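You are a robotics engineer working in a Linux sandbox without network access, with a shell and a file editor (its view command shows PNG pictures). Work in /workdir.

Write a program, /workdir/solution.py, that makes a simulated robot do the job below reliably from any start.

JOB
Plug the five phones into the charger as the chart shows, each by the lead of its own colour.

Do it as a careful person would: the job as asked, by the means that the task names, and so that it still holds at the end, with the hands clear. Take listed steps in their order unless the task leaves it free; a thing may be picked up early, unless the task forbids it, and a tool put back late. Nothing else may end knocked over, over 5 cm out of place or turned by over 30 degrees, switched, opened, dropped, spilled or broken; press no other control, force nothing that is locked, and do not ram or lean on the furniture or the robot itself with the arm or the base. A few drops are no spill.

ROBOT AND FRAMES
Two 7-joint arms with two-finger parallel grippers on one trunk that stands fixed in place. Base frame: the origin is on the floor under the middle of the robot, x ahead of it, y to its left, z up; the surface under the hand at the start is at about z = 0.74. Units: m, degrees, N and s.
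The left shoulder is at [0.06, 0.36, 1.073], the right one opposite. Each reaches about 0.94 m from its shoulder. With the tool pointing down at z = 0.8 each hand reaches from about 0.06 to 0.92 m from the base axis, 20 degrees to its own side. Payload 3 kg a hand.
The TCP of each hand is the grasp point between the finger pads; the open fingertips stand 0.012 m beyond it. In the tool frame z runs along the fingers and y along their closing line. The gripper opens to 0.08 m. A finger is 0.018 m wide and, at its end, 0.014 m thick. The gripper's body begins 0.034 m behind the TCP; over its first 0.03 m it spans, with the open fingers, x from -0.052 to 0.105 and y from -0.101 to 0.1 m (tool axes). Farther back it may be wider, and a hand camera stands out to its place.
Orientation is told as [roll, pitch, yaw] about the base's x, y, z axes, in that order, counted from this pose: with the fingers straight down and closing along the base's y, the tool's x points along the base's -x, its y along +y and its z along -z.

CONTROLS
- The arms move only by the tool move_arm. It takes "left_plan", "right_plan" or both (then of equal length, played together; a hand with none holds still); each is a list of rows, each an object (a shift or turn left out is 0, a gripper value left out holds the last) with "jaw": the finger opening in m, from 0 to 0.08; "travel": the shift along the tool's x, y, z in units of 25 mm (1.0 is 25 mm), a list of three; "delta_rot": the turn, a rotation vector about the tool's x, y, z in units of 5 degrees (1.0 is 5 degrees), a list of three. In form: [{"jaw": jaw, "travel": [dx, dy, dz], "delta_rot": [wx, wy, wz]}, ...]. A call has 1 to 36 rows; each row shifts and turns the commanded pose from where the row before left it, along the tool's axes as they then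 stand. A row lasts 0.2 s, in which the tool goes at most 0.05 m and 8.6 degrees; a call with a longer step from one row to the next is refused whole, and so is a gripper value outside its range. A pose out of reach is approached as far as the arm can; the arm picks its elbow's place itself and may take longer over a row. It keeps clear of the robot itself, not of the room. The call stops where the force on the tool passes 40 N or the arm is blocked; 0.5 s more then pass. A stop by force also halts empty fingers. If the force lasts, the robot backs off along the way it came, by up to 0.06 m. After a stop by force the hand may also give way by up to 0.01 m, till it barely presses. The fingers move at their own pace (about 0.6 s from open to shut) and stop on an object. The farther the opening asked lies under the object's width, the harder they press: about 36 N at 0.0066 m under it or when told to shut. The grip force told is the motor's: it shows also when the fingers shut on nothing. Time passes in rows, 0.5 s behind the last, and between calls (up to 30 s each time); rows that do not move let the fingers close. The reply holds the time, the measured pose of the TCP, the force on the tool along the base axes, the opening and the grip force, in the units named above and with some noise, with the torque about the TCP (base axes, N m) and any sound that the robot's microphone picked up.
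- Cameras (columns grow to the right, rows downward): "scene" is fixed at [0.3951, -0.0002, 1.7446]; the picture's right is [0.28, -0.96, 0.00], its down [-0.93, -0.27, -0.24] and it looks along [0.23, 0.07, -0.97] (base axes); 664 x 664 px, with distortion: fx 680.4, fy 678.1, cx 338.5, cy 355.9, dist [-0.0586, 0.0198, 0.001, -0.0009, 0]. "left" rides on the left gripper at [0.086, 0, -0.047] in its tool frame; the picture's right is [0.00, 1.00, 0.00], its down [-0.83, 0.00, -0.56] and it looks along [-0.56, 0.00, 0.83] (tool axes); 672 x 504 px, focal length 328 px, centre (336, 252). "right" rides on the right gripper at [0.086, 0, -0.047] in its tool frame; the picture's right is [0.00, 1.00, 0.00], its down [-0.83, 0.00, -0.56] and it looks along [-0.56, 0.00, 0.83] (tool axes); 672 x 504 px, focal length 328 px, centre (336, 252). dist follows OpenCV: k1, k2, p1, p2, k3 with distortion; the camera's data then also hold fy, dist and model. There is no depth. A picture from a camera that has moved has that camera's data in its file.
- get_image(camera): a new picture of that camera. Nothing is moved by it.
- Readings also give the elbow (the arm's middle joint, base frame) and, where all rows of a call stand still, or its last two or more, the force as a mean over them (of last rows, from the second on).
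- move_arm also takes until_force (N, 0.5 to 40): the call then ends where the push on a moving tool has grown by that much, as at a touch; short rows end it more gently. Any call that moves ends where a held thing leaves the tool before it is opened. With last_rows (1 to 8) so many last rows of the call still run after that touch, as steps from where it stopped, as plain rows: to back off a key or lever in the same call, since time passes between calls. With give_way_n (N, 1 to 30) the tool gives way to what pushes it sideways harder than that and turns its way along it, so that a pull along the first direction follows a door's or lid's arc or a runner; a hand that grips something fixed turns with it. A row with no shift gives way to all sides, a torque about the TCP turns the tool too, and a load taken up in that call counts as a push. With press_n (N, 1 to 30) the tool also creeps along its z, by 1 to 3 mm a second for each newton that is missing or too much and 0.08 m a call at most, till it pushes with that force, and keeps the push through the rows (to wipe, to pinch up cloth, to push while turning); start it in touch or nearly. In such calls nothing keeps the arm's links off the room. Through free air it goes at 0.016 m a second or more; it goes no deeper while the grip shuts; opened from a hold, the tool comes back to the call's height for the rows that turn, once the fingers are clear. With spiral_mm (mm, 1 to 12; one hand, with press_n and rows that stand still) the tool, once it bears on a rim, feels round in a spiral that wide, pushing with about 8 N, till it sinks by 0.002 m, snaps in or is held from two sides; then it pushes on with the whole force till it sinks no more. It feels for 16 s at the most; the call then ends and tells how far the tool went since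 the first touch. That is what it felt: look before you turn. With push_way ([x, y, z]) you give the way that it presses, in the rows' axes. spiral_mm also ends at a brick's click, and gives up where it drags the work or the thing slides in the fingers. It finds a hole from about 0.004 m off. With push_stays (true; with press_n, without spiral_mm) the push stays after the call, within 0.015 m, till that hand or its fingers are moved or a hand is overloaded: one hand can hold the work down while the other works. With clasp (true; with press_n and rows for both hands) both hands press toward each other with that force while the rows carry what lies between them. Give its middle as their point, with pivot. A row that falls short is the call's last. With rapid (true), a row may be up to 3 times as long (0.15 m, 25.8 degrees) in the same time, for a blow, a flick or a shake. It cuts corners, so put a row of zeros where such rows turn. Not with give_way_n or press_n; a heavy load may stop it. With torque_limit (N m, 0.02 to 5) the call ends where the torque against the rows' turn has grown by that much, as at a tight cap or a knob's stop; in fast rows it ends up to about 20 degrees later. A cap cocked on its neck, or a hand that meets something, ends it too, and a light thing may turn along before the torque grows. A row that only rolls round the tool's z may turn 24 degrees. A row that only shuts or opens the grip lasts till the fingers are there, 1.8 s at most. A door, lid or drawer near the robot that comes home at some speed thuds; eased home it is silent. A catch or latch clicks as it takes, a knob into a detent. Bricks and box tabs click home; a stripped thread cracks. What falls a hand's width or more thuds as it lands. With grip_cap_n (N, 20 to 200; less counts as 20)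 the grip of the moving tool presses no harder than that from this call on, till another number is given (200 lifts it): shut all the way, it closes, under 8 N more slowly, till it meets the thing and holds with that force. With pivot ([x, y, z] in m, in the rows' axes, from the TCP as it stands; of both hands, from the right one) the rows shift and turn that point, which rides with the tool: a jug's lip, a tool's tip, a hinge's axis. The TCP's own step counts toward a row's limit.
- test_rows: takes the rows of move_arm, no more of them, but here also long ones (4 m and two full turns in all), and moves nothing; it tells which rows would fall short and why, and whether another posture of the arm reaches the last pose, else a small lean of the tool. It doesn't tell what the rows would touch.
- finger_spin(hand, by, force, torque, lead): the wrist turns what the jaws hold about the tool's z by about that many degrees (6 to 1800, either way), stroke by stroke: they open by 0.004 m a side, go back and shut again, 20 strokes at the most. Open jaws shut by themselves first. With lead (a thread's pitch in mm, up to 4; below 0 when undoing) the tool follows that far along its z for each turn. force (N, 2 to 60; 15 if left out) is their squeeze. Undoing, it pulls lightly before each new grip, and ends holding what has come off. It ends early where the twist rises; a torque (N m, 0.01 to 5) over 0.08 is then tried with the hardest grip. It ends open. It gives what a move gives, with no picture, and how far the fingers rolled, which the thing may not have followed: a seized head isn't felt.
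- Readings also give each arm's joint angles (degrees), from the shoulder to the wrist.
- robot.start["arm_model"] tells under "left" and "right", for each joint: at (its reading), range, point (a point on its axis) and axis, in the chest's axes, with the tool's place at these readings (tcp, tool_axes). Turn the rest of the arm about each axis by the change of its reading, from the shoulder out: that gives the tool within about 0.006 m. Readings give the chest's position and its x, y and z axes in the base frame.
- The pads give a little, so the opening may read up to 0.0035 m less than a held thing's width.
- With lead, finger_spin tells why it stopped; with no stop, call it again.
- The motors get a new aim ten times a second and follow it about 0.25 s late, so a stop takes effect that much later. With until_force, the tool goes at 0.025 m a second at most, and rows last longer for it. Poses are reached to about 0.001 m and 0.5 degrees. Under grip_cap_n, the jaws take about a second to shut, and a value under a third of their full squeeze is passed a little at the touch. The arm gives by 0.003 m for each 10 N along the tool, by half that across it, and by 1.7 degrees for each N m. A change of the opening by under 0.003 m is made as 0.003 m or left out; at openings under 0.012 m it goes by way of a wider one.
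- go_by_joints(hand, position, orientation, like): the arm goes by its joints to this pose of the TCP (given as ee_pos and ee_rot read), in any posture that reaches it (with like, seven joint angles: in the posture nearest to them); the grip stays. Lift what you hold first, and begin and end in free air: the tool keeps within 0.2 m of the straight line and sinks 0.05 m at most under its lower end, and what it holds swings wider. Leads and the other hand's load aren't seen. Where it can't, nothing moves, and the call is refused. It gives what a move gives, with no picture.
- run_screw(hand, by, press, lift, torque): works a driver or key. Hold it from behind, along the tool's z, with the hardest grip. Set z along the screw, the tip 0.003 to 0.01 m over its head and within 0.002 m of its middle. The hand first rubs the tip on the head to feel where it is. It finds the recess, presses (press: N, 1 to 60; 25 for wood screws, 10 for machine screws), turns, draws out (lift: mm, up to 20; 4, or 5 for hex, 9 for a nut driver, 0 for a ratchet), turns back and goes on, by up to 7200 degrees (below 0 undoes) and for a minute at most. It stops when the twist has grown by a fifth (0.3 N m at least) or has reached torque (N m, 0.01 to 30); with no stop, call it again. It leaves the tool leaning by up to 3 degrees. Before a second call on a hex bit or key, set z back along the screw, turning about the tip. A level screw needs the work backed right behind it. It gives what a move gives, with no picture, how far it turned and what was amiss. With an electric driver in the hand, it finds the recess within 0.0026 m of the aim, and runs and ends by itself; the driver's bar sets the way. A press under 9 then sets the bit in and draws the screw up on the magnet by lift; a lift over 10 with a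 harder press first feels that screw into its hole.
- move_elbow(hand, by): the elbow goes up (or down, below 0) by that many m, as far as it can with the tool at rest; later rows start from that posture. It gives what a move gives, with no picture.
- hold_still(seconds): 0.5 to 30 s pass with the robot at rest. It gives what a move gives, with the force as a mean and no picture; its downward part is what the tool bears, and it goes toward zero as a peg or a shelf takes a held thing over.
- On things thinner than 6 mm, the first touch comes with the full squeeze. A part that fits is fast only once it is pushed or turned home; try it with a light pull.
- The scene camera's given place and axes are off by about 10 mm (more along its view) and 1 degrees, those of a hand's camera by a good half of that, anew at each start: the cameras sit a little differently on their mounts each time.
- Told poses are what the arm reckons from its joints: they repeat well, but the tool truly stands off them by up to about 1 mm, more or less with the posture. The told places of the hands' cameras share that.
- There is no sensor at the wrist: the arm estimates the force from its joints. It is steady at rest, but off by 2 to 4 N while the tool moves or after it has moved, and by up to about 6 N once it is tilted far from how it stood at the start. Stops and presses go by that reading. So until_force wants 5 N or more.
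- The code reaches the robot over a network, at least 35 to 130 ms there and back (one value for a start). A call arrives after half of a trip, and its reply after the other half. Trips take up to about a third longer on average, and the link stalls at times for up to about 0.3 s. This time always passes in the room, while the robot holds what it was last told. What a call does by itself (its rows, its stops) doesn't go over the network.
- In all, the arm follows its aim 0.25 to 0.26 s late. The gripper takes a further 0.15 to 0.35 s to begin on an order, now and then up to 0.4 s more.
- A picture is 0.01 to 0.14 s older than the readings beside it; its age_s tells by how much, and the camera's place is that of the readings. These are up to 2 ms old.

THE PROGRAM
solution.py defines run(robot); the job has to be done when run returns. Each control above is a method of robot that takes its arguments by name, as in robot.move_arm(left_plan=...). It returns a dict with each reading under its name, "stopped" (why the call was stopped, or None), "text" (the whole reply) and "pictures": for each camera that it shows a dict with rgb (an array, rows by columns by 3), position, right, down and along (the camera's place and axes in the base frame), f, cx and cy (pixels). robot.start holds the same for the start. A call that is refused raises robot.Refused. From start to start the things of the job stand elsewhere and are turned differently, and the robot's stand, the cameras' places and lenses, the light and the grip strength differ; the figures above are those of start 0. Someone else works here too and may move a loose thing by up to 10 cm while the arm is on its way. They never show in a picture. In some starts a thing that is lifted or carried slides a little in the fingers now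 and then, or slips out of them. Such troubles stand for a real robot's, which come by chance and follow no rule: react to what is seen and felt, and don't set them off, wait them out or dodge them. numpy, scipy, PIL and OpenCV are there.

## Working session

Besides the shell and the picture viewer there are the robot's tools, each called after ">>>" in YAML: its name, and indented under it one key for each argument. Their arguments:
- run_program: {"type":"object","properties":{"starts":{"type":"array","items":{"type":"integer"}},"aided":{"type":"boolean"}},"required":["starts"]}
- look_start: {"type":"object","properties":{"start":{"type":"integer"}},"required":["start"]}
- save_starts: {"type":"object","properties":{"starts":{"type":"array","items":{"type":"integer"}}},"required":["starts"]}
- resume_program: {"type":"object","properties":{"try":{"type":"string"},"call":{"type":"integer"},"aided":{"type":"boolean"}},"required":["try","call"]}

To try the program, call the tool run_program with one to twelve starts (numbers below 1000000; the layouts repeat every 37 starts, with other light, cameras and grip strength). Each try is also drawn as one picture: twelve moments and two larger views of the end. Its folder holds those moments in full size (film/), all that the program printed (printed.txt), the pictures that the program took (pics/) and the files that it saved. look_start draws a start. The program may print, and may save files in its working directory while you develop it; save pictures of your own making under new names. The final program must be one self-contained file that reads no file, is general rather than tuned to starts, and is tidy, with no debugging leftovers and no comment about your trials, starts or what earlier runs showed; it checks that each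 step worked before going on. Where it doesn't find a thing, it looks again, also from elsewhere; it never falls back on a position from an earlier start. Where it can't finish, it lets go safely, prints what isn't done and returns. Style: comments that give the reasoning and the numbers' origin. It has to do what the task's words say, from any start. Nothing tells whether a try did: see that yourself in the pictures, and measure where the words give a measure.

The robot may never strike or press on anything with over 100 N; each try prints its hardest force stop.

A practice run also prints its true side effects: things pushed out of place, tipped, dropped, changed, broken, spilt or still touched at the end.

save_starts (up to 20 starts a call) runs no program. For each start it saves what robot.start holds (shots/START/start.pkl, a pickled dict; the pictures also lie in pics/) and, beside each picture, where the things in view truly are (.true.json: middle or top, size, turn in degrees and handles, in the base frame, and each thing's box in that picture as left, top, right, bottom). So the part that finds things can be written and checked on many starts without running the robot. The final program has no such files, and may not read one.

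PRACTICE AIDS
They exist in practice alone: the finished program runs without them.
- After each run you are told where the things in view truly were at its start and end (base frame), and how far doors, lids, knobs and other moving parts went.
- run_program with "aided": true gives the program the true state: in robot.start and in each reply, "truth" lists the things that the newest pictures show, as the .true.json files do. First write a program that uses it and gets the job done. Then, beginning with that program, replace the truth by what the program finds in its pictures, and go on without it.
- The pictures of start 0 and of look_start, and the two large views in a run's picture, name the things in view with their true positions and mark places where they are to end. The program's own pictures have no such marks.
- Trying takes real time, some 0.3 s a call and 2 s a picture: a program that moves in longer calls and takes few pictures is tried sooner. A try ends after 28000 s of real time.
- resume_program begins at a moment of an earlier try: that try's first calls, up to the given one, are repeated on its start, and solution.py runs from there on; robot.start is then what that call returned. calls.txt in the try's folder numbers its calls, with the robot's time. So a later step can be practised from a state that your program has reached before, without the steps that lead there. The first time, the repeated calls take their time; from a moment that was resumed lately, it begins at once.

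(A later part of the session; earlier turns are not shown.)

```bash
cd /workdir; cat dev/src/f_table.py dev/src/g_arm.py dev/src/h_setup.py
```

```text
# ---------------------------------------------------------------- the leads on the table

# A plug's body (length, width, height) and the length of its metal tongue.
Shape = namedtuple("Shape", "length width height tongue")
SHAPES = {"large": Shape(24 * MM, 17 * MM, 9 * MM, 9 * MM),
          "small": Shape(21 * MM, 13 * MM, 8 * MM, 7 * MM)}
CORD = 4 * MM
ROOM = 7 * MM   # how much wider than a thing the fingers are opened to take it
# frame: on the table under the middle of the body, x along the tongue.
Plug = namedtuple("Plug", "colour kind frame score")


def patch(xs, ys, step=1.5):
    """Points that fill a rectangle on the table, given by its limits in mm."""
    lines = [np.linspace(a, b, max(2, round((b - a) / step) + 1)) for a, b in (xs, ys)]
    return grid(*lines, [0.0]).reshape(-1, 3) * MM


def both_sides(points):
    return np.vstack([points, points * [1, -1, 1]])


class TableMap:
    """The table before the rack as seen from above, put together from some views.

    bodies and cords tell for each cell and colour how surely a plug's body, or any part
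    of that lead, lies there; seen tells where the views show the table at all."""

    def __init__(self, views, seated, low, high, cell):
        self.low, self.cell = np.array(low, float), cell
        self.ground = grid(np.arange(low[0], high[0], cell), np.arange(low[1], high[1], cell),
                           [0.0])[:, :, 0]
        shape = self.ground.shape[:2]
        bodies, cords = (np.zeros(shape + (5,), np.float32) for _ in range(2))
        steepest = np.zeros(shape)
        for view in views:
            steep = unit(view.position - self.ground)[..., 2] * self.shown(view, seated)
            better = steep > steepest
            if better.any():
                bodies[better], cords[better] = (layer[better] for layer in self.layers(view, steep > 0))
                steepest[better] = steep[better]
        self.seen = (steepest > 0).astype(np.float32)
        self.bodies, self.cords = ({colour: layers[..., i].copy() for i, colour in enumerate(COLOURS)}
                                   for layers in (bodies, cords))
        self.others = {colour: np.delete(cords, i, axis=2).max(axis=2) for i, colour in enumerate(COLOURS)}

    def shown(self, view, seated):
        """The cells that neither the fingers, the rack nor a seated plug hide."""
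        points = self.ground + 4 * MM * UP
        x, y, _ = np.moveaxis(self.ground, -1, 0)
        hidden = behind_fingers(view, points) | ((x > -MM) & (y > RACK_RIGHT) & (y < RACK_LEFT))
        for z in PORT_Z + np.array([-4, 4]) * MM:
            x, y, _ = np.moveaxis(view.on_level(view.project(points), z), -1, 0)
            for socket in seated:
                hidden |= (x > -0.028) & (abs(y - SOCKETS[socket, 1]) < 0.011)
        return view.sees(points) & ~hidden

    def layers(self, view, shown):
        rgb = balanced(view, self.ground[shown][::7])
        tint = tints(rgb)
        foot, cord, top = (view.project(self.ground + z * MM * UP) for z in (2.0, 3.5, 7.5))
        # A body fills its footprint from foot to top; asking for both takes away the
        # sides that a slanting view shows.
        bodies = np.minimum(lookup(tint, foot), lookup(tint, top))
        return (np.dstack([bodies, self.whiteness(lookup(rgb, top), shown)]),
                np.dstack([lookup(tint, cord), self.whiteness(lookup(rgb, cord), shown)]))

    def whiteness(self, rgb, shown):
        """The top of a white lead is a quarter brighter than the bare table round it."""
        pale = rgb.min(axis=2)
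        grey = shown & (pale > 0.82 * rgb.max(axis=2))
        bare = grey & (pale > 0.3)
        sigma = 9 * MM / self.cell
        for tolerance in (0.25, 0.1, 0.06):
            weight = bare.astype(np.float32)
            ratio = pale * (blur(weight, sigma) + 0.02) / (blur(weight * pale, sigma) + 0.02)
            bare = grey & (abs(ratio - 1) < tolerance)
        return np.clip((ratio - 1.05) / 0.09, 0, 1) * grey

    def at(self, layer, points):
        return lookup(layer, (points[..., 1::-1] - self.low[::-1]) / self.cell)

    def best_fit(self, colour, kind, layers, places, yaws):
        """The plug that fits best among these places and headings; one in full view scores 0.9."""
        body, cord, may_be_body, may_be_cord = layers
        length, width = (size / 2 / MM for size in SHAPES[kind][:2])
        along, across = (1 - length, length - 1), (1.5 - width, width - 1.5)
        parts = [(0.3, may_be_body, patch(along, across, 4)),
                 (0.35, may_be_body, both_sides(patch(along, (width - 2, width - 0.6), 2.5))),
                 (-0.35, body, both_sides(patch(along, (width + 0.6, width + 2), 2.5))),
                 (0.15, may_be_body, patch((length - 2, length - 0.6), across, 2)),
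                 (-0.2, body, patch((length + 0.6, length + 2), across, 2)),
                 # The cord leaves at the back, between two shoulders, and not in front.
                 (-0.15, body, both_sides(patch((-length - 3, -length - 1), (4, width), 2))),
                 (0.2, may_be_cord, patch((-length - 22, -length - 4), (-0.5, 0.5), 3)),
                 (-0.2, cord, patch((length + 10, length + 20), (-0.5, 0.5), 3))]
        turns = Rotation.from_euler("z", yaws, degrees=True).as_matrix().transpose(0, 2, 1)
        scores = sum(weight * self.at(layer, places[:, None, None] + points @ turns).mean(axis=2)
                     for weight, layer, points in parts)
        # The best fits lie on a small plateau; its middle is the plug's place.
        i, j = np.unravel_index(scores.argmax(), scores.shape)
        rows, cols = np.nonzero(scores > scores[i, j] - 0.01)
        near = abs(wrap(yaws[cols] - yaws[j])) < 15
        yaw = yaws[j] + wrap(yaws[cols[near]] - yaws[j]).mean()
        return Plug(colour, kind, Frame(places[rows[near]].mean(axis=0), wrap(yaw)), scores[i, j])

    def plugs(self, colour, kinds):
        """What looks like a plug of this colour and one of these kinds, the likeliest first."""
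        body, cord = self.bodies[colour], self.cords[colour]
        # Under another lead, or out of view, there may be a plug or not.
        unknown = 0.55 * np.maximum(self.others[colour], 1 - self.seen)
        layers = body, cord, np.maximum(body, unknown), np.maximum(cord, unknown)
        # A cord is too thin to fill more than 0.4 of this blur.
        bulk = blur(body, 4 * MM / self.cell)
        found = []
        for _ in range(6):
            peak = np.unravel_index(bulk.argmax(), bulk.shape)
            if bulk[peak] < 0.45:
                break
            centre = self.ground[peak]
            bulk[np.linalg.norm(self.ground - centre, axis=2) < 12 * MM] = 0
            fits = []
            for kind in kinds:
                fit = self.best_fit(colour, kind, layers, centre + patch((-7.5, 7.5), (-7.5, 7.5)),
                                    np.arange(-180.0, 180, 10))
                places = fit.frame.world(patch((-2, 2), (-1.5, 1.5), 0.5))
                fits.append(self.best_fit(colour, kind, layers, places,
                                          fit.frame.yaw + np.arange(-9.0, 9.1, 1.5)))
            found.append(max(fits, key=lambda plug: plug.score))
        kept = []
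        for plug in sorted(found, key=lambda plug: -plug.score):
            if all(np.linalg.norm(plug.frame.origin - other.frame.origin) > 12 * MM for other in kept):
                kept.append(plug)
        return kept

    def follow_cord(self, plug):
        """Frames on the plug's cord, 6 mm apart and pointing to the plug, as far as it is seen."""
        layer = np.maximum(self.cords[plug.colour], 0.5 * self.others[plug.colour])
        # The first 10 mm behind the body are a stiff sleeve.
        frame = Frame(plug.frame.world([-SHAPES[plug.kind].length / 2 - 8 * MM, 0, 0]), plug.frame.yaw)
        ahead = patch((-14, -4), (-0.5, 0.5))
        for _ in range(40):
            ways = [Frame(frame.origin, frame.yaw + turn) for turn in np.arange(-24, 24.1, 3)]
            found = np.array([self.at(layer, way.world(ahead)).mean() for way in ways])
            if found.max() < 0.3:
                return
            yaw = np.mean([way.yaw for way, f in zip(ways, found) if f > found.max() - 0.05])
            frame = Frame(Frame(frame.origin, yaw).world([-6 * MM, 0, 0]), yaw)
            yield frame

    def in_the_way(self, plug):
        """Where anything lies but this plug and the first stretch of its cord."""
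        mine = np.zeros(self.seen.shape, np.uint8)
        line = [plug.frame.world([8 * MM, 0, 0])] + [frame.origin for frame in self.follow_cord(plug)]
        line = np.int32((np.array(line)[:, 1::-1] - self.low[::-1]) / self.cell)
        # A slanting view smears a plug to 28 mm across, and its cord to 12.
        cv2.polylines(mine, [line], False, 1, round(12 * MM / self.cell))
        ends = plug.frame.world([[-0.01, 0, 0], [0.01, 0, 0]])[:, 1::-1]
        cv2.polylines(mine, [np.int32((ends - self.low[::-1]) / self.cell)], False, 1, round(28 * MM / self.cell))
        return np.maximum(self.others[plug.colour], self.cords[plug.colour] * (1 - mine))

    def area(self, layer, frame, along, across):
        """The area (mm2) that the layer covers of a rectangle in this frame, given by
        its limits along and its half width, in mm."""
        covered = self.at(layer, frame.world(patch(along, (-across, across)))) > 0.5
        return covered.mean() * (along[1] - along[0]) * 2 * across


def is_plugged(views, socket, colour, kind):
    """Whether the views show a plug of this colour in the socket; None if none shows the place."""
    shape = SHAPES[kind]
    # From where the cameras look, the back of a plug is seen against wood or the dark charger.
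    back = patch((3 - shape.length / MM, 9 - shape.length / MM), (-3.5, 3.5))
    back += SOCKETS[socket] + shape.height / 2 * UP
    views = [view for view in views if view.sees(back).all() and not behind_fingers(view, back).any()]
    if not views:
        return None
    view = min(views, key=lambda v: abs(v.position[1] - SOCKETS[socket, 1]))
    rgb = lookup(balanced(view, table_before(view.position[1])), view.project(back))
    if colour == "white":
        return bool(np.mean(rgb.min(axis=1) > np.maximum(0.55, 0.8 * rgb.max(axis=1))) > 0.6)
    return bool(tints(rgb[None])[..., COLOURS.index(colour)].mean() > 0.6)

# ---------------------------------------------------------------- the arms

OPEN = 0.08
WRIST_LENGTH = 0.207   # from the TCP back to the wrist's last bend
WRIST_REACH = 0.797    # farthest that point gets from the shoulder with the elbow still bent


class Arm:
    """One arm. Its poses are given in self.frame: at first the base frame, later the
    rack's frame as this arm and its camera reckon it."""

    def __init__(self, robot, hand):
        self.robot, self.hand, self.side = robot, hand, SIDE[hand]
        self.reply = start = robot.start
        self.shoulder = start["chest position"] + np.dot(start["arm_model"][hand]["point"][0],
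                                                         start["chest axes"])
        self.last_joint = start["arm_model"][hand]["range"][-1]
        self.frame = Frame([0, 0, 0])
        self.mount = np.zeros(6)
        self.pad_edges = None
        self.parked = False

    @property
    def tcp(self):
        return self.frame.local(self.reply[self.hand + "_ee_pos"])

    @property
    def axes(self):
        return self.frame.axes.T @ tool_axes(*self.reply[self.hand + "_ee_rot"])

    @property
    def gap(self):
        return self.reply[self.hand + "_finger_gap"]

    def heard(self, sound):
        return any("heard" in line and sound in line for line in self.reply["text"].splitlines())

    def spare_reach(self, tcp, axes):
        """How much farther than this pose the arm could stretch."""
        wrist = self.frame.world(tcp - WRIST_LENGTH * axes[:, 2])
        return WRIST_REACH - np.linalg.norm(wrist - self.shoulder)

    def can_turn(self, place, yaw):
        """Whether the last joint, which makes up for the arm's own bearing, allows this yaw."""
        joint = bearing(self.frame.world(place) - self.shoulder) - self.frame.yaw - yaw
        return self.last_joint[0] + 15 < joint < self.last_joint[1] - 15

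    def play(self, rows, **options):
        """Play rows; returns why the arm stopped early, or None."""
        self.parked = False
        for first in range(0, len(rows), 36):
            plan = {self.hand + "_plan": rows[first:first + 36]}
            self.reply = self.robot.move_arm(**plan, **options)
            if self.reply["stopped"]:
                break
        return self.reply["stopped"]

    def move(self, *poses, step=0.04, jaw=None, rest=1, **options):
        """Go through the poses (tcp, axes) in straight lines, starting from the measured one."""
        tcp, axes = self.tcp, self.axes
        rows = []
        for goal, goal_axes in poses:
            turn = Rotation.from_matrix(axes.T @ goal_axes).as_rotvec(degrees=True)
            count = int(max(np.linalg.norm(goal - tcp) / step, np.linalg.norm(turn) / 7.5)) + 1
            for i in range(count):
                now = axes @ Rotation.from_rotvec(turn * i / count, degrees=True).as_matrix()
                rows.append({"travel": ((goal - tcp) @ now / count / 0.025).tolist(),
                             "delta_rot": (turn / count / 5).tolist()})
            tcp, axes = goal, goal_axes
        if jaw is not None:
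            rows[0]["jaw"] = float(jaw)
        return self.play(rows + [{}] * rest, **options)

    def shift(self, by, **options):
        return self.move((self.tcp + by, self.axes), **options)

    def place(self, tcp, axes, **options):
        """Move to a pose, and correct what the arm falls short of it by over 0.5 mm."""
        for _ in range(3):
            stopped = self.move((tcp, axes), **options)
            if stopped or np.linalg.norm(self.tcp - tcp) < 0.5 * MM:
                break
        return stopped

    def grip(self, opening):
        self.play([{"jaw": float(opening)}, {}, {}])

    def picture(self):
        picture = self.robot.get_image(camera=self.hand)["pictures"][self.hand]
        turned = {key: picture[key] @ self.frame.axes for key in ("right", "down", "along")}
        return dict(picture, position=self.frame.local(picture["position"]), **turned,
                    tcp=self.tcp, tool_axes=self.axes, gap=self.gap)

    def look_from(self, tcp, axes, jaw=None):
        """Take a picture from this pose, drawn toward the shoulder as far as the reach asks."""
        tcp = np.array(tcp, float)
        while self.spare_reach(tcp, axes) < 0.01:
            tcp += 0.005 * unit((self.frame.local(self.shoulder) - tcp) * [1, 1, 0])
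        self.move((tcp, axes), jaw=jaw, rest=2)
        return View(self.picture(), self.mount)

    def park(self):
        """Out of the other arm's way: high, and before its own shoulder."""
        if not self.parked:
            place = self.frame.local([0.45, 0.42 * self.side, TABLE_Z + 0.26])
            above = np.r_[self.tcp[:2], max(self.tcp[2], place[2] - 0.12)]
            self.move((above, self.axes), (place, self.frame.axes.T @ tool_axes()), rest=0)
            self.parked = True

# ---------------------------------------------------------------- getting to know the place

class Unfinished(Exception):
    """The job cannot be carried on; the message says why."""


def calibrate_on_pads(arm):
    """A first mount for the camera, from the pads seen shut and open against the table."""
    for x, y in ((0.46, 0.20), (0.49, 0.10), (0.46, 0.30), (0.52, 0.25)):
        arm.move((np.array([x, y * arm.side, TABLE_Z + 0.16]), tool_axes(pitch=22)), jaw=0.0, rest=3)
        shut = arm.picture()
        arm.grip(OPEN)
        found = find_pads([shut, arm.picture()])
        if found:
            arm.mount, arm.pad_edges = found
            return
    raise Unfinished(f"the {arm.hand} camera does not show the finger pads")


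def locate_rack(arms):
    """Calibrate both cameras roughly and find the rack, from other poses if need be."""
    for x, y, z in ((0.58, 0.10, 0.25), (0.52, 0.16, 0.31), (0.64, 0.16, 0.31)):
        views = []
        for arm in arms:
            if arm.pad_edges is None:
                calibrate_on_pads(arm)
            views.append(arm.look_from([x, y * arm.side, TABLE_Z + z], tool_axes(pitch=-10)))
            arm.park()
        rack = find_rack(views)
        if rack:
            return rack
    raise Unfinished("the charger and the phones were not found")


def calibrate_on_rack(arm, rack):
    """Fit mount and rack to near views of the sockets, so that what this arm's camera
    and joints get wrong cancels out when it aims at one."""
    # Places of the TCP in the rack's frame (y toward the arm's own side), and its pitch.
    first = [(-0.10, 0.10, 0.134, -10), (-0.05, 0.23, 0.084, -10), (-0.05, 0.13, 0.084, -10),
             (-0.05, 0.02, 0.084, -10), (-0.10, 0.04, 0.084, -20)]
    more = [(-0.07, 0.06, 0.094, -15), (-0.04, 0.09, 0.104, 0), (-0.07, 0.18, 0.094, -15)]
    pictures = []
    for places in (first, more):
        for x, y, z, pitch in places:
            view = arm.look_from(rack.world([x, y * arm.side, z]), tool_axes(0, pitch, rack.yaw))
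            pictures.append(view.picture)
        mount, fitted, agreeing = fit_rack(pictures, arm.pad_edges, arm.mount, rack)
        # Ten unknowns; twelve sightings give twenty-four numbers for them.
        if agreeing >= 12:
            arm.mount, arm.frame = mount, fitted
            return
    raise Unfinished(f"the {arm.hand} camera does not show the sockets")


def learn_sockets(arms):
    """The socket that each plug (colour, kind) belongs in."""
    for x, y, z, pitch in ((-0.02, 0.05, 0.30, -15), (-0.06, 0.10, 0.34, -22), (-0.04, 0.0, 0.25, -25)):
        views = []
        for arm in arms:
            views.append(arm.look_from([x, y * arm.side + 0.02, z], tool_axes(pitch=pitch)))
            arm.park()
        phones = read_phones(views)
        charts = [chart for chart in map(read_chart, views) if chart]
        if phones and charts and charts[0] == charts[-1]:
            return {(colour, "large" if socket < 5 else "small"): socket
                    for socket, colour in enumerate(charts[0] + phones)}
    raise Unfinished("the chart or the phones' colours could not be read")
```

```bash
cd /workdir; cat dev/src/i_plan.py
```

```text
# ---------------------------------------------------------------- planning a grasp

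# Leaning the fingers ahead draws the hand back from the rack and adds reach; beyond
# 25 degrees the camera would come within 15 mm of the table.
PITCHES = (-10, 0, -18, -25)
BEHIND = 3 * MM        # the fingers behind the body's middle: they stay 4 mm from the rack
SKIM = 1.2 * MM        # the fingertips' height over the table when they take a plug,
HIGH = 4.4 * MM        # when they have to stay above a cord that lies beside it,
LOW = 0.4 * MM         # when they take a cord,
CARRY = 52 * MM        # when they carry a plug: over seated plugs and their cords,
DRAG = 12 * MM         # and when they draw one by its cord: just over the other plugs
NOISE = 8              # mm2 of a map that need not be a thing
# The lowest edges of the hand in tool axes: body, block before it, camera, fingers.
HAND = MM * np.vstack([grid(*edges).reshape(-1, 3) for edges in (
    ([-22, 0, 22], np.linspace(-101, 101, 41), [-35]),
    ([-53, -42, -31], [-18, 0, 18], [-41]),
    ([88], [-17, 0, 17], [-44]), ([106], [-17, 0, 17], [-62]),
    ([-10, 10], np.linspace(-27, 27, 10), [12]), ([-12, 12], [-37, 37], [-20]))])

# frame: on the table under the fingertips, with the tool's yaw. heading: of what is
# pinched, toward the tongue; width: its width. cost: 1 is about one more move.
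Grasp = namedtuple("Grasp", "arm frame pitch height heading width cost")


def tool_pose(frame, pitch, height):
    """The pose that has the fingers' ends over this frame, their lowest edge at this height."""
    axes = tool_axes(0, pitch, frame.yaw)
    # A finger is 18 mm wide and, shut, ends 12.3 mm beyond the TCP.
    ends = frame.origin + (height + 9 * MM * abs(np.sin(np.radians(pitch)))) * UP
    return ends - 12.3 * MM * axes[:, 2], axes


def clears_rack(tcp, axes, seated):
    """Whether the hand keeps 2 mm from the rack and the seated plugs."""
    x, y, z = (tcp + HAND @ axes.T).T
    heights = [PHONE_TOP * ((x > -2 * MM) & (y > RACK_RIGHT - 3 * MM) & (y < RACK_LEFT + 3 * MM)),
               CHARGER_TOP * ((x > -3 * MM) & (abs(y) < CHARGER_HALF + 5 * MM))]
    # With the stiff start of its cord, a seated plug stands 35 mm out.
    heights += [(PORT_Z + 4.5 * MM) * ((x > -0.035) & (abs(y - SOCKETS[socket, 1]) < 0.011))
                for socket in seated]
    height = np.max(heights, axis=0)
    return not np.any((height > 0) & (z < height + 2 * MM))


def way_to_reach(arms, frame, seated, socket=None, pitches=PITCHES):
    """The best arm and pitch that get at this frame, and at the socket too if one is
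    given; None if there is none."""
    # From farther round, the shortest turn back would lead through the wrist's stop.
    if abs(frame.yaw) > 165:
        return None
    ways = []
    for rank, pitch in enumerate(pitches):
        poses = [tool_pose(frame, pitch, SKIM)]
        if not clears_rack(*poses[0], seated):
            continue
        if socket is not None:
            poses.append(tool_pose(Frame([-0.01, SOCKETS[socket, 1], 0]), pitch, PORT_Z))
        for arm in arms:
            spare = min(arm.spare_reach(*pose) for pose in poses)
            if spare > 8 * MM and arm.can_turn(frame.origin, frame.yaw):
                ways.append((0.012 * rank - min(spare, 0.04) - 0.01 * spare, arm, pitch))
    return min(ways, key=lambda way: way[0])[1:] if ways else None


def outline(plug):
    """Points that fill the plug, from its sleeve to the tip of its tongue."""
    length, width, _, tongue = np.array(SHAPES[plug.kind]) / MM
    return plug.frame.world(np.vstack([
        patch((-length / 2, length / 2), (-width / 2, width / 2), 3),
        patch((length / 2, length / 2 + tongue), (2 - width / 2, width / 2 - 2), 3),
        patch((-length / 2 - 8, -length / 2), (-2, 2), 3)]))


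class Grasps:
    """The ways to take one plug, as a map shows them.

    others are the other loose plugs, and tried the places where a grasp was tried before."""

    def __init__(self, arms, table, plug, others, seated, tried):
        self.arms, self.table, self.plug, self.seated, self.tried = arms, table, plug, seated, tried
        self.layer = table.in_the_way(plug)
        self.bodies = np.vstack([np.zeros((0, 3))] + [outline(other) for other in others])

    def clutter(self, frame, width):
        """What lies on a thing of this width, beside it, and under the fingers (mm2), with
        fingers of 18 by 14 mm and a margin of 1.5 mm; None if they would land on a plug."""
        inner = (width + ROOM) / 2 / MM + 1.5
        x, y, _ = frame.local(self.bodies).T / MM
        if np.any((abs(x) < 10.5) & (abs(y) < inner + 14)):
            return None
        areas = [self.table.area(self.layer, frame, (-11, 11), across)
                 for across in (width / 2 / MM - 1, inner, inner + 14)]
        return np.diff(areas, prepend=0)

    def repeats(self, frame):
        return sum(np.linalg.norm(frame.origin - place) < 4 * MM for place in self.tried)

    def on_body(self, socket=None):
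        """The best grasp on the body, or None. With a socket, one from which the same
        arm can push the plug home."""
        width, heading = SHAPES[self.plug.kind].width, self.plug.frame.yaw
        # Behind the middle, only upright fingers still have enough of the body.
        holds = [(BEHIND, PITCHES, 0.0), (9 * MM, PITCHES[:2], 0.1)]
        # The closing fingers turn a plug by 10 degrees; that can keep the hand off the rack.
        turns = [(0, 0.0), (-10 * np.sign(heading), 0.15)]
        if socket is None:
            holds.append((-5 * MM, PITCHES, 0.2))
            turns.append((-180 * np.sign(heading), 0.3))
        grasps = []
        for (behind, pitches, worse), (turn, skew) in itertools.product(holds, turns):
            frame = Frame(self.plug.frame.world([-behind, 0, 0]), heading + turn)
            clutter = self.clutter(frame, width)
            way = clutter is not None and way_to_reach(self.arms, frame, self.seated, socket, pitches)
            # A cord on the plug would be caught between plug and palm, and be carried along.
            if not way or socket is not None and clutter[0] > NOISE:
                continue
            over, beside, under = clutter
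            cost = worse + skew + 1.5 * (over > NOISE) + beside / 200 + under / 600 + self.repeats(frame)
            grasps.append(Grasp(way[0], frame, way[1], HIGH if beside + under > NOISE else SKIM,
                                frame.yaw - 180 * round(turn / 180), width, cost))
        return min(grasps, key=lambda grasp: grasp.cost, default=None)

    def on_cord(self):
        """The best grasp on the cord, near the plug and well away from other cords, or None."""
        grasps = []
        for rank, along in enumerate(self.table.follow_cord(self.plug)):
            frame = Frame(along.origin, wrap(2 * along.yaw) / 2)
            clutter = self.clutter(frame, CORD + 2 * MM)
            if clutter is None or clutter[0] + clutter[1] > NOISE / 2:
                continue
            way = way_to_reach(self.arms, frame, self.seated, pitches=sorted(PITCHES, key=abs))
            if way and self.table.at(self.table.seen, frame.origin) > 0.5:
                cost = 0.5 + 0.05 * rank + clutter[2] / 30 + self.repeats(frame)
                grasps.append(Grasp(way[0], frame, way[1], LOW, along.yaw, CORD, cost))
        return min(grasps, key=lambda grasp: grasp.cost, default=None)

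    def to_move(self):
        """The best grasp that is good enough to bring the plug to a better place, or None."""
        return min(filter(None, (self.on_body(), self.on_cord())), key=lambda grasp: grasp.cost, default=None)


# ---------------------------------------------------------------- planning the order

def cover(places, socket, toward):
    """How likely (0 to 1) it is that the cord from this socket comes to lie over these places.

    A finished lead hangs in a parabola about 0.19 m deep, here toward the given socket;
    toward its own socket it runs straight back, as it does while its other end is loose."""
    share = np.linspace(0, 1, 30)
    span = SOCKETS[toward, 1] - SOCKETS[socket, 1]
    course = np.column_stack([-0.02 - 0.17 * share, SOCKETS[socket, 1] + span / 2 * (1 - np.sqrt(1 - share))])
    distance = np.linalg.norm(np.asarray(places)[..., None, :2] - course, axis=-1).min(axis=-1)
    # A cord lies up to 25 mm off that line.
    return np.exp(-(distance / 0.03) ** 2)


def neighbours(socket, seated):
    """The seated plugs that a finger has to pass on the way to this socket."""
    return [other for other in seated if max(socket, other) < 5 and abs(other - socket) == 1]


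class Order:
    """What each order of plugging costs: the loose plugs that cords would come to cover.

    places are those of the loose plugs, by their sockets; mates pairs the sockets of each lead."""

    def __init__(self, places, mates):
        self.places, self.mates = places, mates
        self.covers = {(socket, toward): {own: float(cover(place, socket, toward))
                                          for own, place in places.items() if own != mate}
                       for socket, mate in mates.items() for toward in (socket, mate)}
        self.rest = functools.cache(self.cheapest_rest)

    def risk(self, own, seated):
        """How likely the plug for this socket is to be covered while these are seated."""
        courses = ((socket, self.mates[socket] if socket < 5 or self.mates[socket] in seated else socket)
                   for socket in seated)
        return max((self.covers[course].get(own, 0.0) for course in courses), default=0.0)

    def burials(self, socket, seated):
        """By how much plugging this socket raises the risk for each plug that stays loose."""
        return {own: max(self.risk(own, seated | {socket}) - self.risk(own, seated), 0.0)
                for own in self.places if own != socket and own not in seated}

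    def cost(self, socket, seated):
        """The cost of the best order that goes on with this socket."""
        burials = self.burials(socket, seated)
        # On its way the cord sweeps over the plugs between, and may push them about.
        start, end = self.places.get(socket, SOCKETS[socket])[1], SOCKETS[socket, 1]
        swept = sum((self.places[own][1] - start) * (self.places[own][1] - end) < 0 for own in burials)
        # The fingers are 1 mm too thick to pass between two of the charger's plugs.
        wedged = len(neighbours(socket, seated)) == 2
        return sum(burials.values()) + 0.2 * swept + 6 * wedged + self.rest(frozenset(seated | {socket}))

    def cheapest_rest(self, seated):
        return min((self.cost(socket, seated) for socket in self.mates if socket not in seated), default=0.0)


def free_spot(arms, table, plug, grasp, socket, mates, seated, waiting):
    """Where the fingers are to put down what they hold, so that the plug lies free and one
    arm can take it to its socket; if it is waiting for its turn, also where no cord will
    come to lie. None if the fingers can reach no place."""
    layer, mate = table.in_the_way(plug), mates[socket]
    # Nearer to the rack the hand has no room; farther off, the table ends.
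    places = grid(np.arange(-0.23, -0.055, 0.01), np.arange(-0.28, 0.42, 0.01), [0.0]).reshape(-1, 3)
    shifts = plug.frame.local(places)
    distances = np.linalg.norm(shifts, axis=1)
    if grasp.width == CORD:
        # A cord can only pull; and a short pull cannot draw another lead tight.
        usable = (distances > 0.03) & (distances < 0.075) & (shifts[:, 0] < -0.6 * distances)
    else:
        usable = (distances > 0.02) & (distances < 0.25)
    if mate in seated:
        # The cord is 0.4 m long; up to 0.3 m from its other end it stays slack.
        usable &= np.linalg.norm(places - SOCKETS[mate], axis=1) < 0.30
    courses = [(mate, mate)]
    if waiting:
        courses += [(other, mates[other]) for other in mates if other not in (socket, mate)]
        courses += [(other, other) for other in range(5, 10) if other != socket and mates[other] not in seated]
    risks = np.max([cover(places, *course) for course in courses], axis=0)
    root = ([plug.frame] + list(table.follow_cord(plug))[:18])[-1].world([-0.02, 0, 0])
    spots = []
    for place, shift, distance, risk in zip(places[usable], shifts[usable], distances[usable], risks[usable]):
        # The cord is springy: the plug swings with the line from a point farther down it.
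        swing = wrap(bearing(place - root) - bearing(plug.frame.origin - root))
        spot = Frame(place, wrap(plug.frame.yaw + np.clip(swing, -45, 45)))
        clutter = sum(table.area(layer, spot, (-15 - margin, 20 + margin), 15 + margin) for margin in (0, 8, 18))
        cost = clutter / 300 + 4 * distance + 1.5 * risk + max(abs(spot.yaw) - 30, 0) / 100
        if grasp.width == CORD:
            goal = Frame(Frame(grasp.frame.origin, grasp.heading).world(shift), grasp.frame.yaw)
        else:
            spot = Frame(place, np.clip(spot.yaw, -25, 25))
            turn = np.clip(spot.yaw - grasp.heading, -110, 110)
            goal = Frame(spot.world(plug.frame.local(grasp.frame.origin)), grasp.frame.yaw + turn)
        spots.append((cost, spot, goal))
    reachable = []
    for _, spot, goal in sorted(spots, key=lambda entry: entry[0]):
        if goal.origin[0] > -0.30 and way_to_reach([grasp.arm], goal, seated, pitches=[grasp.pitch]):
            # It may spring 12 mm ahead and turn by 15 degrees when it is let go.
            if all(way_to_reach(arms, Frame(spot.origin + [0.012, 0, 0], spot.yaw + turn), seated, socket)
                   for turn in (-15, 15)):
                return goal
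            reachable.append(goal)
    return reachable[0] if reachable else None
```

```bash
cd /workdir; cat dev/src/j_job.py; cat dev/z_dev.py dev/mk.sh dev/lg.py
```

```text
# ---------------------------------------------------------------- the job

MAX_TRIES = 9   # moves with one plug


def holds(grasp):
    """Whether the opening fits what is meant to be held. The pads give by 1 to 3 mm;
    a wider gap has another cord in it."""
    return grasp.width - 3.3 * MM < grasp.arm.gap < grasp.width - 0.2 * MM


class Job:
    """The work on the ten plugs, one move at a time, each after a new look at the table."""

    def __init__(self, arms, sockets):
        self.arms, self.sockets = arms, sockets
        self.mates = {socket: sockets[colour, "small" if kind == "large" else "large"]
                      for (colour, kind), socket in sockets.items()}
        self.seated = set()
        self.tries = dict.fromkeys(self.mates, 0)
        self.tried = []
        self.table = None
        self.plugs = {}

    # ------------------------------------------------------------ looking

    def loose_kinds(self, colour):
        return [kind for kind in SHAPES if self.sockets[colour, kind] not in self.seated]

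    def survey(self, variant=0):
        """Look at the whole table with both hands; note which plugs are in and where the rest lie."""
        # Places of the TCP and its pitch: first from over the leads, then from elsewhere.
        x, left, right, z, pitch = ((-0.14, 0.20, -0.13, 0.22, 14), (-0.20, 0.30, -0.22, 0.24, 14),
                                    (-0.12, 0.13, -0.17, 0.17, 5))[variant % 3]
        # The hand that is at work gets out of the way first.
        views = [arm.look_from([x, left if arm.side > 0 else right, z], tool_axes(pitch=pitch), OPEN)
                 for arm in sorted(self.arms, key=lambda arm: arm.parked)]
        for (colour, kind), socket in self.sockets.items():
            if socket in self.seated and is_plugged(views, socket, colour, kind) is False:
                log("not plugged", colour, kind)
                self.seated.remove(socket)
        self.table = TableMap(views, self.seated, (-0.33, -0.42), (0.0, 0.50), MM)
        self.plugs = {}
        for colour in COLOURS:
            wanted = self.loose_kinds(colour)
            for plug in self.table.plugs(colour, wanted) if wanted else []:
                if plug.score > 0.5 and wanted:
                    # From this far the size may be mistaken; the near look settles it.
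                    kind = plug.kind if plug.kind in wanted else wanted[0]
                    wanted.remove(kind)
                    self.plugs[colour, kind] = plug._replace(kind=kind)
        snap(self, views)

    def look_closely(self, arm, plug, around):
        """The plug and the table round it from 0.18 m above, or None if it is not there."""
        for other in self.arms:
            if other is not arm:
                other.park()
        yaw = np.clip(around.yaw, -45, 45)
        centre = (plug.frame.origin + around.origin) / 2
        half = 0.10 + np.abs(plug.frame.origin - centre)[:2]
        for ahead, height, pitch in ((0.04, 0.115, 15), (0.0, 0.14, 5)):
            # Where the arm cannot get over the plug, the camera has to look farther ahead.
            while pitch > -10 and arm.spare_reach(Frame(centre, yaw).world([ahead, 0, height]),
                                                  tool_axes(0, pitch, yaw)) < 0.01:
                pitch, ahead = pitch - 5, ahead - 0.008
            view = arm.look_from(Frame(centre, yaw).world([ahead, 0, height]), tool_axes(0, pitch, yaw), OPEN)
            table = TableMap([view], self.seated, centre[:2] - half, centre[:2] + half, MM / 2)
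            for near in table.plugs(plug.colour, self.loose_kinds(plug.colour)):
                log("  near", near.kind, near.frame.origin[:2], near.frame.yaw, near.score, "pitch", pitch)
                if (np.linalg.norm(near.frame.origin - plug.frame.origin) < 0.02
                        and near.score > min(0.75, plug.score - 0.05)):
                    return near, table
        return None

    # ------------------------------------------------------------ choosing

    def grasps(self, plug, table, arms):
        others = [other for other in self.plugs.values()
                  if np.linalg.norm(other.frame.origin - plug.frame.origin) > 8 * MM]
        return Grasps(arms, table, plug, others, self.seated, self.tried)

    def choose(self):
        """The next plug, a grasp on it, and whether it is its turn to go in; None if there is none."""
        loose = {self.sockets[key]: plug for key, plug in self.plugs.items()}
        order = Order({socket: plug.frame.origin for socket, plug in loose.items()}, self.mates)
        seated = frozenset(self.seated)
        grasps = {socket: self.grasps(plug, self.table, self.arms) for socket, plug in loose.items()}
        moves = {socket: grasps[socket].to_move() for socket in loose}
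        choices = []

        def offer(socket, grasp, cost, due):
            if grasp and self.tries[socket] < MAX_TRIES:
                choices.append((cost + grasp.cost + 0.3 * self.tries[socket], loose[socket], grasp, due))

        for socket, plug in loose.items():
            # A half plugged lead is soon finished, before its loose end swings out.
            cost = order.cost(socket, seated) - 0.2 * (self.mates[socket] in seated)
            buried = [other for other, risk in order.burials(socket, seated).items()
                      if risk > 0.45 and self.tries[other] < 2]
            direct = grasps[socket].on_body(socket)
            if direct:
                offer(socket, direct, cost + 1.5 * len(buried), True)
                in_the_way = buried
            else:
                offer(socket, moves[socket], cost + 0.2, not buried)
                in_the_way = [other for other in loose if other != socket
                              and np.linalg.norm(loose[other].frame.origin - plug.frame.origin) < 0.04]
            for other in in_the_way:
                offer(other, moves[other], cost + (0.2 if direct else 0.6), False)
        return min(choices, key=lambda choice: choice[0])[1:] if choices else None

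    # ------------------------------------------------------------ handling

    def take(self, grasp):
        """Pinch the thing; True if the opening then tells that the fingers hold it."""
        arm = grasp.arm
        tcp, axes = tool_pose(grasp.frame, grasp.pitch, grasp.height)
        arm.move((tcp + CARRY * UP, axes), jaw=grasp.width + ROOM, rest=2)
        stopped = arm.move((tcp + 12 * MM * UP, axes), step=0.005, until_force=12)
        stopped = stopped or arm.move((tcp, axes), step=0.002, until_force=12)
        log("  down", (arm.tcp - tcp) / MM, stopped and "TOUCH")
        # On a cord the fingers stop 4 mm up, and still get hold of a plug's upper half.
        if stopped and grasp.height + arm.tcp[2] - tcp[2] > HIGH + MM:
            return False
        arm.grip(0.0)
        log("  gap", arm.gap)
        return holds(grasp)

    def let_go(self, arm, aside=0.0, room=ROOM):
        """Open the fingers by no more than is needed, and draw them straight up."""
        arm.shift([0, aside, 0], jaw=arm.gap + room, rest=5)
        arm.shift(15 * MM * UP, step=0.003, rest=0)
        arm.move((np.r_[arm.tcp[:2], 0.1], arm.axes), step=0.02, rest=0)

    def lift(self, plug, grasp):
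        """Raise what is held, drawing it back from the rack and from under any cord on its tongue."""
        arm = grasp.arm
        if grasp.width == CORD:
            return arm.shift(DRAG * UP, step=0.006, rest=0)
        nose = outline(plug)[:, 0].max()
        back = Frame([min(0.0, -0.03 - nose), 0, 0], grasp.heading).world([-0.008, 0, 0])
        tcp = arm.tcp + back
        return arm.move((tcp + 0.3 * CARRY * UP, arm.axes), (tcp + (CARRY - grasp.height) * UP, arm.axes),
                        step=0.012, rest=0)

    def put_down(self, plug, grasp, table, waiting):
        """Lay the lifted plug where it is easy to take; back in its place if there is none."""
        arm = grasp.arm
        goal = free_spot(self.arms, table, plug, grasp, self.sockets[plug.colour, plug.kind],
                         self.mates, self.seated, waiting) or grasp.frame
        log("  put down at", goal.origin[:2], goal.yaw)
        tcp, axes = tool_pose(goal, grasp.pitch, grasp.height + MM)
        arm.move((np.r_[tcp[:2], arm.tcp[2]], axes), step=0.012)

    def set_down(self, grasp):
        """Lower what is held, wherever the hand is, and let go of it."""
        arm = grasp.arm
        if holds(grasp):
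            height = tool_pose(grasp.frame, grasp.pitch, grasp.height + MM)[0][2]
            arm.move((np.r_[arm.tcp[:2], height], arm.axes), step=0.004, until_force=8)
        self.let_go(arm)

    def approach(self, arm, touch, axes, offsets):
        """Bring the tongue to 3 mm before the socket. The hand goes in a little to one
        side, lest a finger catch on the back of a neighbour."""
        for offset in offsets:
            near = touch + np.array([-3, offset, 0]) * MM
            if arm.place(near - [0.01, 0, 0], axes, step=0.005):
                return False
            # Stopped this near, it is the tongue that has touched.
            if not arm.move((near, axes), step=0.002, until_force=8) or arm.tcp[0] > touch[0] - 5 * MM:
                return True
            log("  caught", (arm.tcp - touch) / MM)
        return False

    def push_home(self, grasp, touch, axes, away):
        """Push straight till the plug snaps in; if it stands on the rim, try a little beside."""
        arm = grasp.arm
        # A socket takes the tongue from 1.5 mm off. Sideways the fingers centre the plug;
        # in height it may have lain askew, or slid.
        for y, z in ((0, 0), (0, 2), (0, -2), (0, 4), (0, -4), (1.5, 0), (-1.5, 0)):
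            aim = touch + np.array([0, y + 0.7 * away, z]) * MM
            arm.move((aim - [3 * MM, 0, 0], axes), step=0.001, rest=2)
            if not holds(grasp):
                break
            # The catch takes 13 N, and a finger that rubs on a neighbour as much again.
            arm.move((aim + [0.025, 0, 0], axes), step=0.002, rest=0, until_force=27)
            log("  pushed", y, z, (arm.tcp - touch) / MM, arm.heard("snap"))
            if arm.heard("snap") and not arm.heard("pop"):
                return True
            arm.move((np.r_[aim[0] - 3 * MM, arm.tcp[1:]], axes), step=0.003)
        return False

    def insert(self, plug, grasp, held):
        """Carry the lifted plug to its socket and push it home; True if it snapped in.
        held is the middle of its body in the tool's axes."""
        arm, socket, shape = grasp.arm, self.sockets[plug.colour, plug.kind], SHAPES[plug.kind]
        axes = tool_axes(0, grasp.pitch, 0)
        touch = SOCKETS[socket] - [shape.length / 2 + shape.tongue, 0, 0] - axes @ held
        above = np.array([touch[0] - 0.013, touch[1], max(arm.tcp[2], touch[2] + 0.015)])
        beside = neighbours(socket, self.seated)
        away = sum(other - socket for other in beside)
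        if arm.move((above, axes), step=0.02):
            return False
        offsets = [3 * away, 5 * away] if away else [0, 1, -1] if beside else [0]
        if self.approach(arm, touch, axes, offsets) and self.push_home(grasp, touch, axes, away):
            self.seated.add(socket)
            self.let_go(arm, MM * away, 3 * MM if beside else ROOM)
            return True
        arm.move((np.r_[above[0], arm.tcp[1:]], axes), (above, axes), step=0.005)
        return False

    def make_room(self, arm, socket):
        """Ease the two neighbours of an empty port apart by 2 mm each, with the backs of
        the fingers, so that the fingers can pass between them with the plug."""
        tcp, axes = tool_pose(Frame([-0.027, SOCKETS[socket, 1], 0]), -10, PORT_Z - 5 * MM)
        arm.move((tcp + 0.04 * UP, axes), jaw=0.006, rest=4)
        if not arm.move((tcp, axes), step=0.003, until_force=8):
            arm.grip(0.022)
            log("  spread", arm.gap)
            arm.grip(0.012)
        arm.move((tcp + 0.06 * UP, axes), step=0.01, rest=0)

    def handle(self, plug, grasp, due):
        """One move: put the plug in if that is due and can be done, or else lay it elsewhere."""
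        arm, socket = grasp.arm, self.sockets[plug.colour, plug.kind]
        self.tries[socket] += 1
        if due and len(neighbours(socket, self.seated)) == 2:
            self.make_room(arm, socket)
        seen = self.look_closely(arm, plug, grasp.frame)
        if seen is None:
            return
        near, table = seen
        if near.kind != plug.kind:
            # The near look is the better judge; but a large plug has to wait for its turn.
            socket, due = self.mates[socket], near.kind == "small"
        plug = near
        grasps = self.grasps(plug, table, [arm])
        direct = grasps.on_body(socket) if due else None
        grasp = direct or grasps.to_move()
        if grasp is None:
            return
        log("  grasp", bool(direct), grasp.frame.origin[:2], grasp.frame.yaw - plug.frame.yaw, grasp.pitch, grasp.height / MM, grasp.width, grasp.cost)
        self.tried.append(grasp.frame.origin)
        if not self.take(grasp):
            self.let_go(arm)
            return
        # The fingers have centred the plug; along and in height it is where it lay.
        held = (plug.frame.origin + SHAPES[plug.kind].height / 2 * UP - arm.tcp) @ arm.axes * [1, 0, 1]
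        if not self.lift(plug, grasp):
            if direct and self.insert(plug, grasp, held):
                return
            if holds(grasp):
                self.put_down(plug, grasp, self.table, not due)
        self.set_down(grasp)

    def work(self):
        misses = 0
        while misses < 3:
            self.survey(misses)
            if len(self.seated) == len(self.sockets):
                return
            choice = self.choose()
            if choice:
                misses = 0
                log(choice[0].colour, choice[0].kind, choice[0].frame.origin[:2], choice[0].frame.yaw, choice[1].arm.hand, choice[2], choice[1].width, choice[1].cost)
                self.handle(*choice)
            else:
                misses += 1
        raise Unfinished("no plug that is due can be seen and taken")


def run(robot):
    arms = [Arm(robot, hand) for hand in SIDE]
    job = None
    try:
        for arm in arms:
            arm.park()
        rack = locate_rack(arms)
        for arm in arms:
            calibrate_on_rack(arm, rack)
            arm.park()
        job = Job(arms, learn_sockets(arms))
        job.work()
        print("All five phones are plugged in as the chart shows.")
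    except (Unfinished, robot.Refused) as trouble:
        left = [" ".join(key) for key, socket in job.sockets.items() if socket not in job.seated] if job else ["all"]
        print(f"Not done ({trouble}). Plugs that are not in: {', '.join(left)}.")
    for arm in arms:
        arm.park()
    finish(job)

import pickle
LOG=[]; SNAPS=[]
def log(*a):
    LOG.append(' '.join(str(np.round(x,3 if np.ndim(x) and np.abs(x).max()<0.6 else 4 if abs(np.max(x))<0.1 else 2)) if isinstance(x,(float,np.ndarray,np.floating)) else str(x)[:90] for x in a))
    open('log.txt','a').write(LOG[-1]+'\n')
def snap(job,views):
    M=job.table; pal=np.array([[0,0,255],[0,220,255],[0,200,0],[255,80,0],[255,255,255]])
    im=np.clip(sum((M.cords[c]+M.bodies[c])[...,None]*pal[i]*0.5 for i,c in enumerate(COLOURS))+M.seen[...,None]*40,0,255).astype(np.uint8)[::-1,::-1].copy()
    px=lambda p:(int(im.shape[1]-(p[1]-M.low[1])/MM),int(im.shape[0]-(p[0]-M.low[0])/MM))
    for (c,k),p in job.plugs.items():
        cv2.line(im,px(p.frame.origin),px(p.frame.world([0.025,0,0])),(255,0,255),1); cv2.putText(im,k[0].upper()+str(int(p.score*100)),px(p.frame.origin+[0,-0.012,0]),0,0.4,(255,0,255),1)
    cv2.putText(im,str(len(SNAPS)),(5,25),0,0.8,(255,255,255),2)
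    cv2.imwrite('map%02d.png'%len(SNAPS),im); log('== survey',len(SNAPS),sorted(job.seated),'t',int(job.arms[0].reply['clock']))
    SNAPS.append([({k:v for k,v in v.picture.items()},v.position) for v in views])
    pickle.dump(dict(last=[(v.picture) for v in views],mounts={a.hand:a.mount for a in job.arms},frames={a.hand:(a.frame.origin,a.frame.yaw) for a in job.arms},sockets=job.sockets),open('state.pkl','wb'))
def finish(job):
    if job: print('moves',sum(job.tries.values()),{k:v for k,v in job.tries.items() if v!=1})
#!/bin/bash
cd /workdir; cat dev/src/*.py $@ > solution.py; python3 -m py_compile solution.py && wc -l solution.py
import sys,re
# compact log: one line per move; -q leaves out plain successes
def nums(l): return [float(x) for x in re.findall(r'-?\d+\.?\d*(?:e-?\d+)?',l)]
def lines(d):
    out=[];cur=''
    for l in open(d+'/log.txt'):
        l=l.strip(); w=l.split(); n=nums(l)
        if l.startswith('== survey'): out.append(cur); cur='#%s '%w[2]
        elif w[0] in('red','green','blue','white','yellow'): cur+='%s%s %d,%d,%d %s%s%s '%(w[0][0],w[1][0].upper(),n[0]*1e3,n[1]*1e3,n[2],'L' if 'left' in l else 'R','' if 'True' in l else ' WAIT',' cord' if n[3]<0.005 else '')
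        elif w[0]=='near':
            if n[3]<0.8: cur+='near%s%.2f '%(w[1][0],n[3])
        elif w[0]=='grasp': cur+='%s%s p%d%s%s%s '%('D' if 'True' in l else 'MOVE','' if n[5]>0.005 else 'cord@%d,%d'%(n[0]*1e3,n[1]*1e3),n[3],' high' if n[4]>3 else '',' t%d'%n[2] if abs(n[2])>1 and n[5]>0.005 else '',' c%.1f'%n[6] if n[6]>0.1 else '')
        elif w[0]=='down':
            if 'TOUCH' in l: cur+='TOUCH%.1f '%n[2]
        elif w[0]=='gap':
            if not(0.0115<n[0]<0.0125 or 0.0155<n[0]<0.0166): cur+='gap%.1f '%(n[0]*1e3)
        elif w[0]=='pushed': cur+=('' if n[0]==0==n[1] else '(%g,%g)'%(n[0],n[1]))+('OK%.0f '%n[2] if 'True' in l else 'no%.0f '%n[2])
        elif w[0]=='put': cur+='->%d,%d,%d '%(n[0]*1e3,n[1]*1e3,n[2])
        elif w[0]=='caught': cur+='caught%.0f '%n[0]
        else: cur+='['+l+'] '
    return [x for x in out+[cur] if x]
if __name__=='__main__':
    for d in sys.argv[1:]:
        if d.startswith('-'): continue
        L=lines(d)
        if '-q' in sys.argv: L=[re.sub(r'^#\d+ (\w\w) \S+ [LR] D p-?\d+ (high |t-?\d+ |c\S+ )*OK\d+ $',r'\1',x) for x in L]
        print(d[5:]+': '+' | '.join(x.strip() for x in L))
```

```bash
cd /workdir; python3 dev/lg.py -q runs/019_start*
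```

```text
019_start10: rS | wS | bL | yS | #4 bS -111,62,77 R D p-10 high c0.2 no3 (0,2)no3 (0,-2)no6 (0,4)no4 (0,-4)OK11 | gS | #6 wL -18,-181,-24 R cord MOVEcord@-58,-163 p-10 c0.8 gap2.4 ->-100,-173,-23 | #7 wL -57,-190,-28 R D p-10 no7 (0,2)no2 (0,-2)no4 (0,4)no4 (0,-4)no4 (1.5,0)OK13 | yL | gL | #10 rL -74,295,20 R D p-10 no8 (0,2)OK11 | #11
019_start13: rS | yS | gL | yL | gS | wS | #6 bL -86,-71,-34 R WAIT MOVE p-10 ->-93,-19,-14 | #7 wL -24,-109,-16 R nearl0.79 D p-10 t10 c0.1 OK8 | bL | #9 bS -93,-137,-25 R MOVE p-10 high c0.3 ->-65,-172,-25 | bS | #11 rL -18,272,0 L cord MOVEcord@-44,272 p-10 c0.5 gap2.1 ->-86,271,-1 | rL | #13
019_start14: gL | #1 yL -59,153,-38 L D p-10 no-0 (0,2)no-0 (0,-2)no-1 (0,4)OK9 | rS | gS | rL | wL | bL | bS | wS | #9 yS -13,193,17 L cord MOVEcord@-48,182 p-25 c0.6 gap1.9 ->-95,178,18 | yS | #11
019_start15: wS | bS | yS | rS | gS | gL | yL | #7 rL -60,301,37 R D p-25 high no6 (0,2)OK16 | wL | bL | #10
019_start2: rS | wS | bS | bL | wL | #5 gL -127,43,-28 R WAIT MOVE p-10 ->-143,-9,-25 | yL | yS | gS | gL | rL | #11
019_start5: rS | gL | wS | bS | yL | gS | #6 rL -162,145,-50 L MOVE p-10 c0.2 ->-155,218,-25 | yS | rL | #9 bL -33,-32,-9 R WAIT cord MOVEcord@-59,-27 p0 c0.5 gap2.4 ->-96,-17,-7 | #10 bL -69,-25,-25 R WAIT MOVE p-10 ->-93,-19,-22 | wL | bL | #13
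019_start7: wS | bL | wL | bS | rS | yS | #6 gS -107,53,32 R WAIT MOVE p-10 ->-213,-20,7 | #7 yL -134,136,-17 R D p-10 no8 (0,2)OK10 | #8 gL -100,-13,33 R D p-10 no1 (0,2)no7 (0,-2)no1 (0,4)no1 (0,-4)no1 (1.5,0)no1 (-1.5,0)OK10 | #9 rL -77,271,-15 R D p-10 no5 (0,2)OK10 | gS | #11
019_start8: wS | rS | bS | yS | gL | #5 yL -124,124,-28 L D p-10 no4 (0,2)OK10 | gS | rL | #8 wL -134,-76,69 L D p-10 no6 (0,2)no6 (0,-2)no1 (0,4)no1 (0,-4)no2 (1.5,0)OK11 | #9 bL -20,-57,-26 L cord MOVEcord@-99,-23 p0 c1.0 gap2.7 ->-155,17,-19 | bL | #11
```

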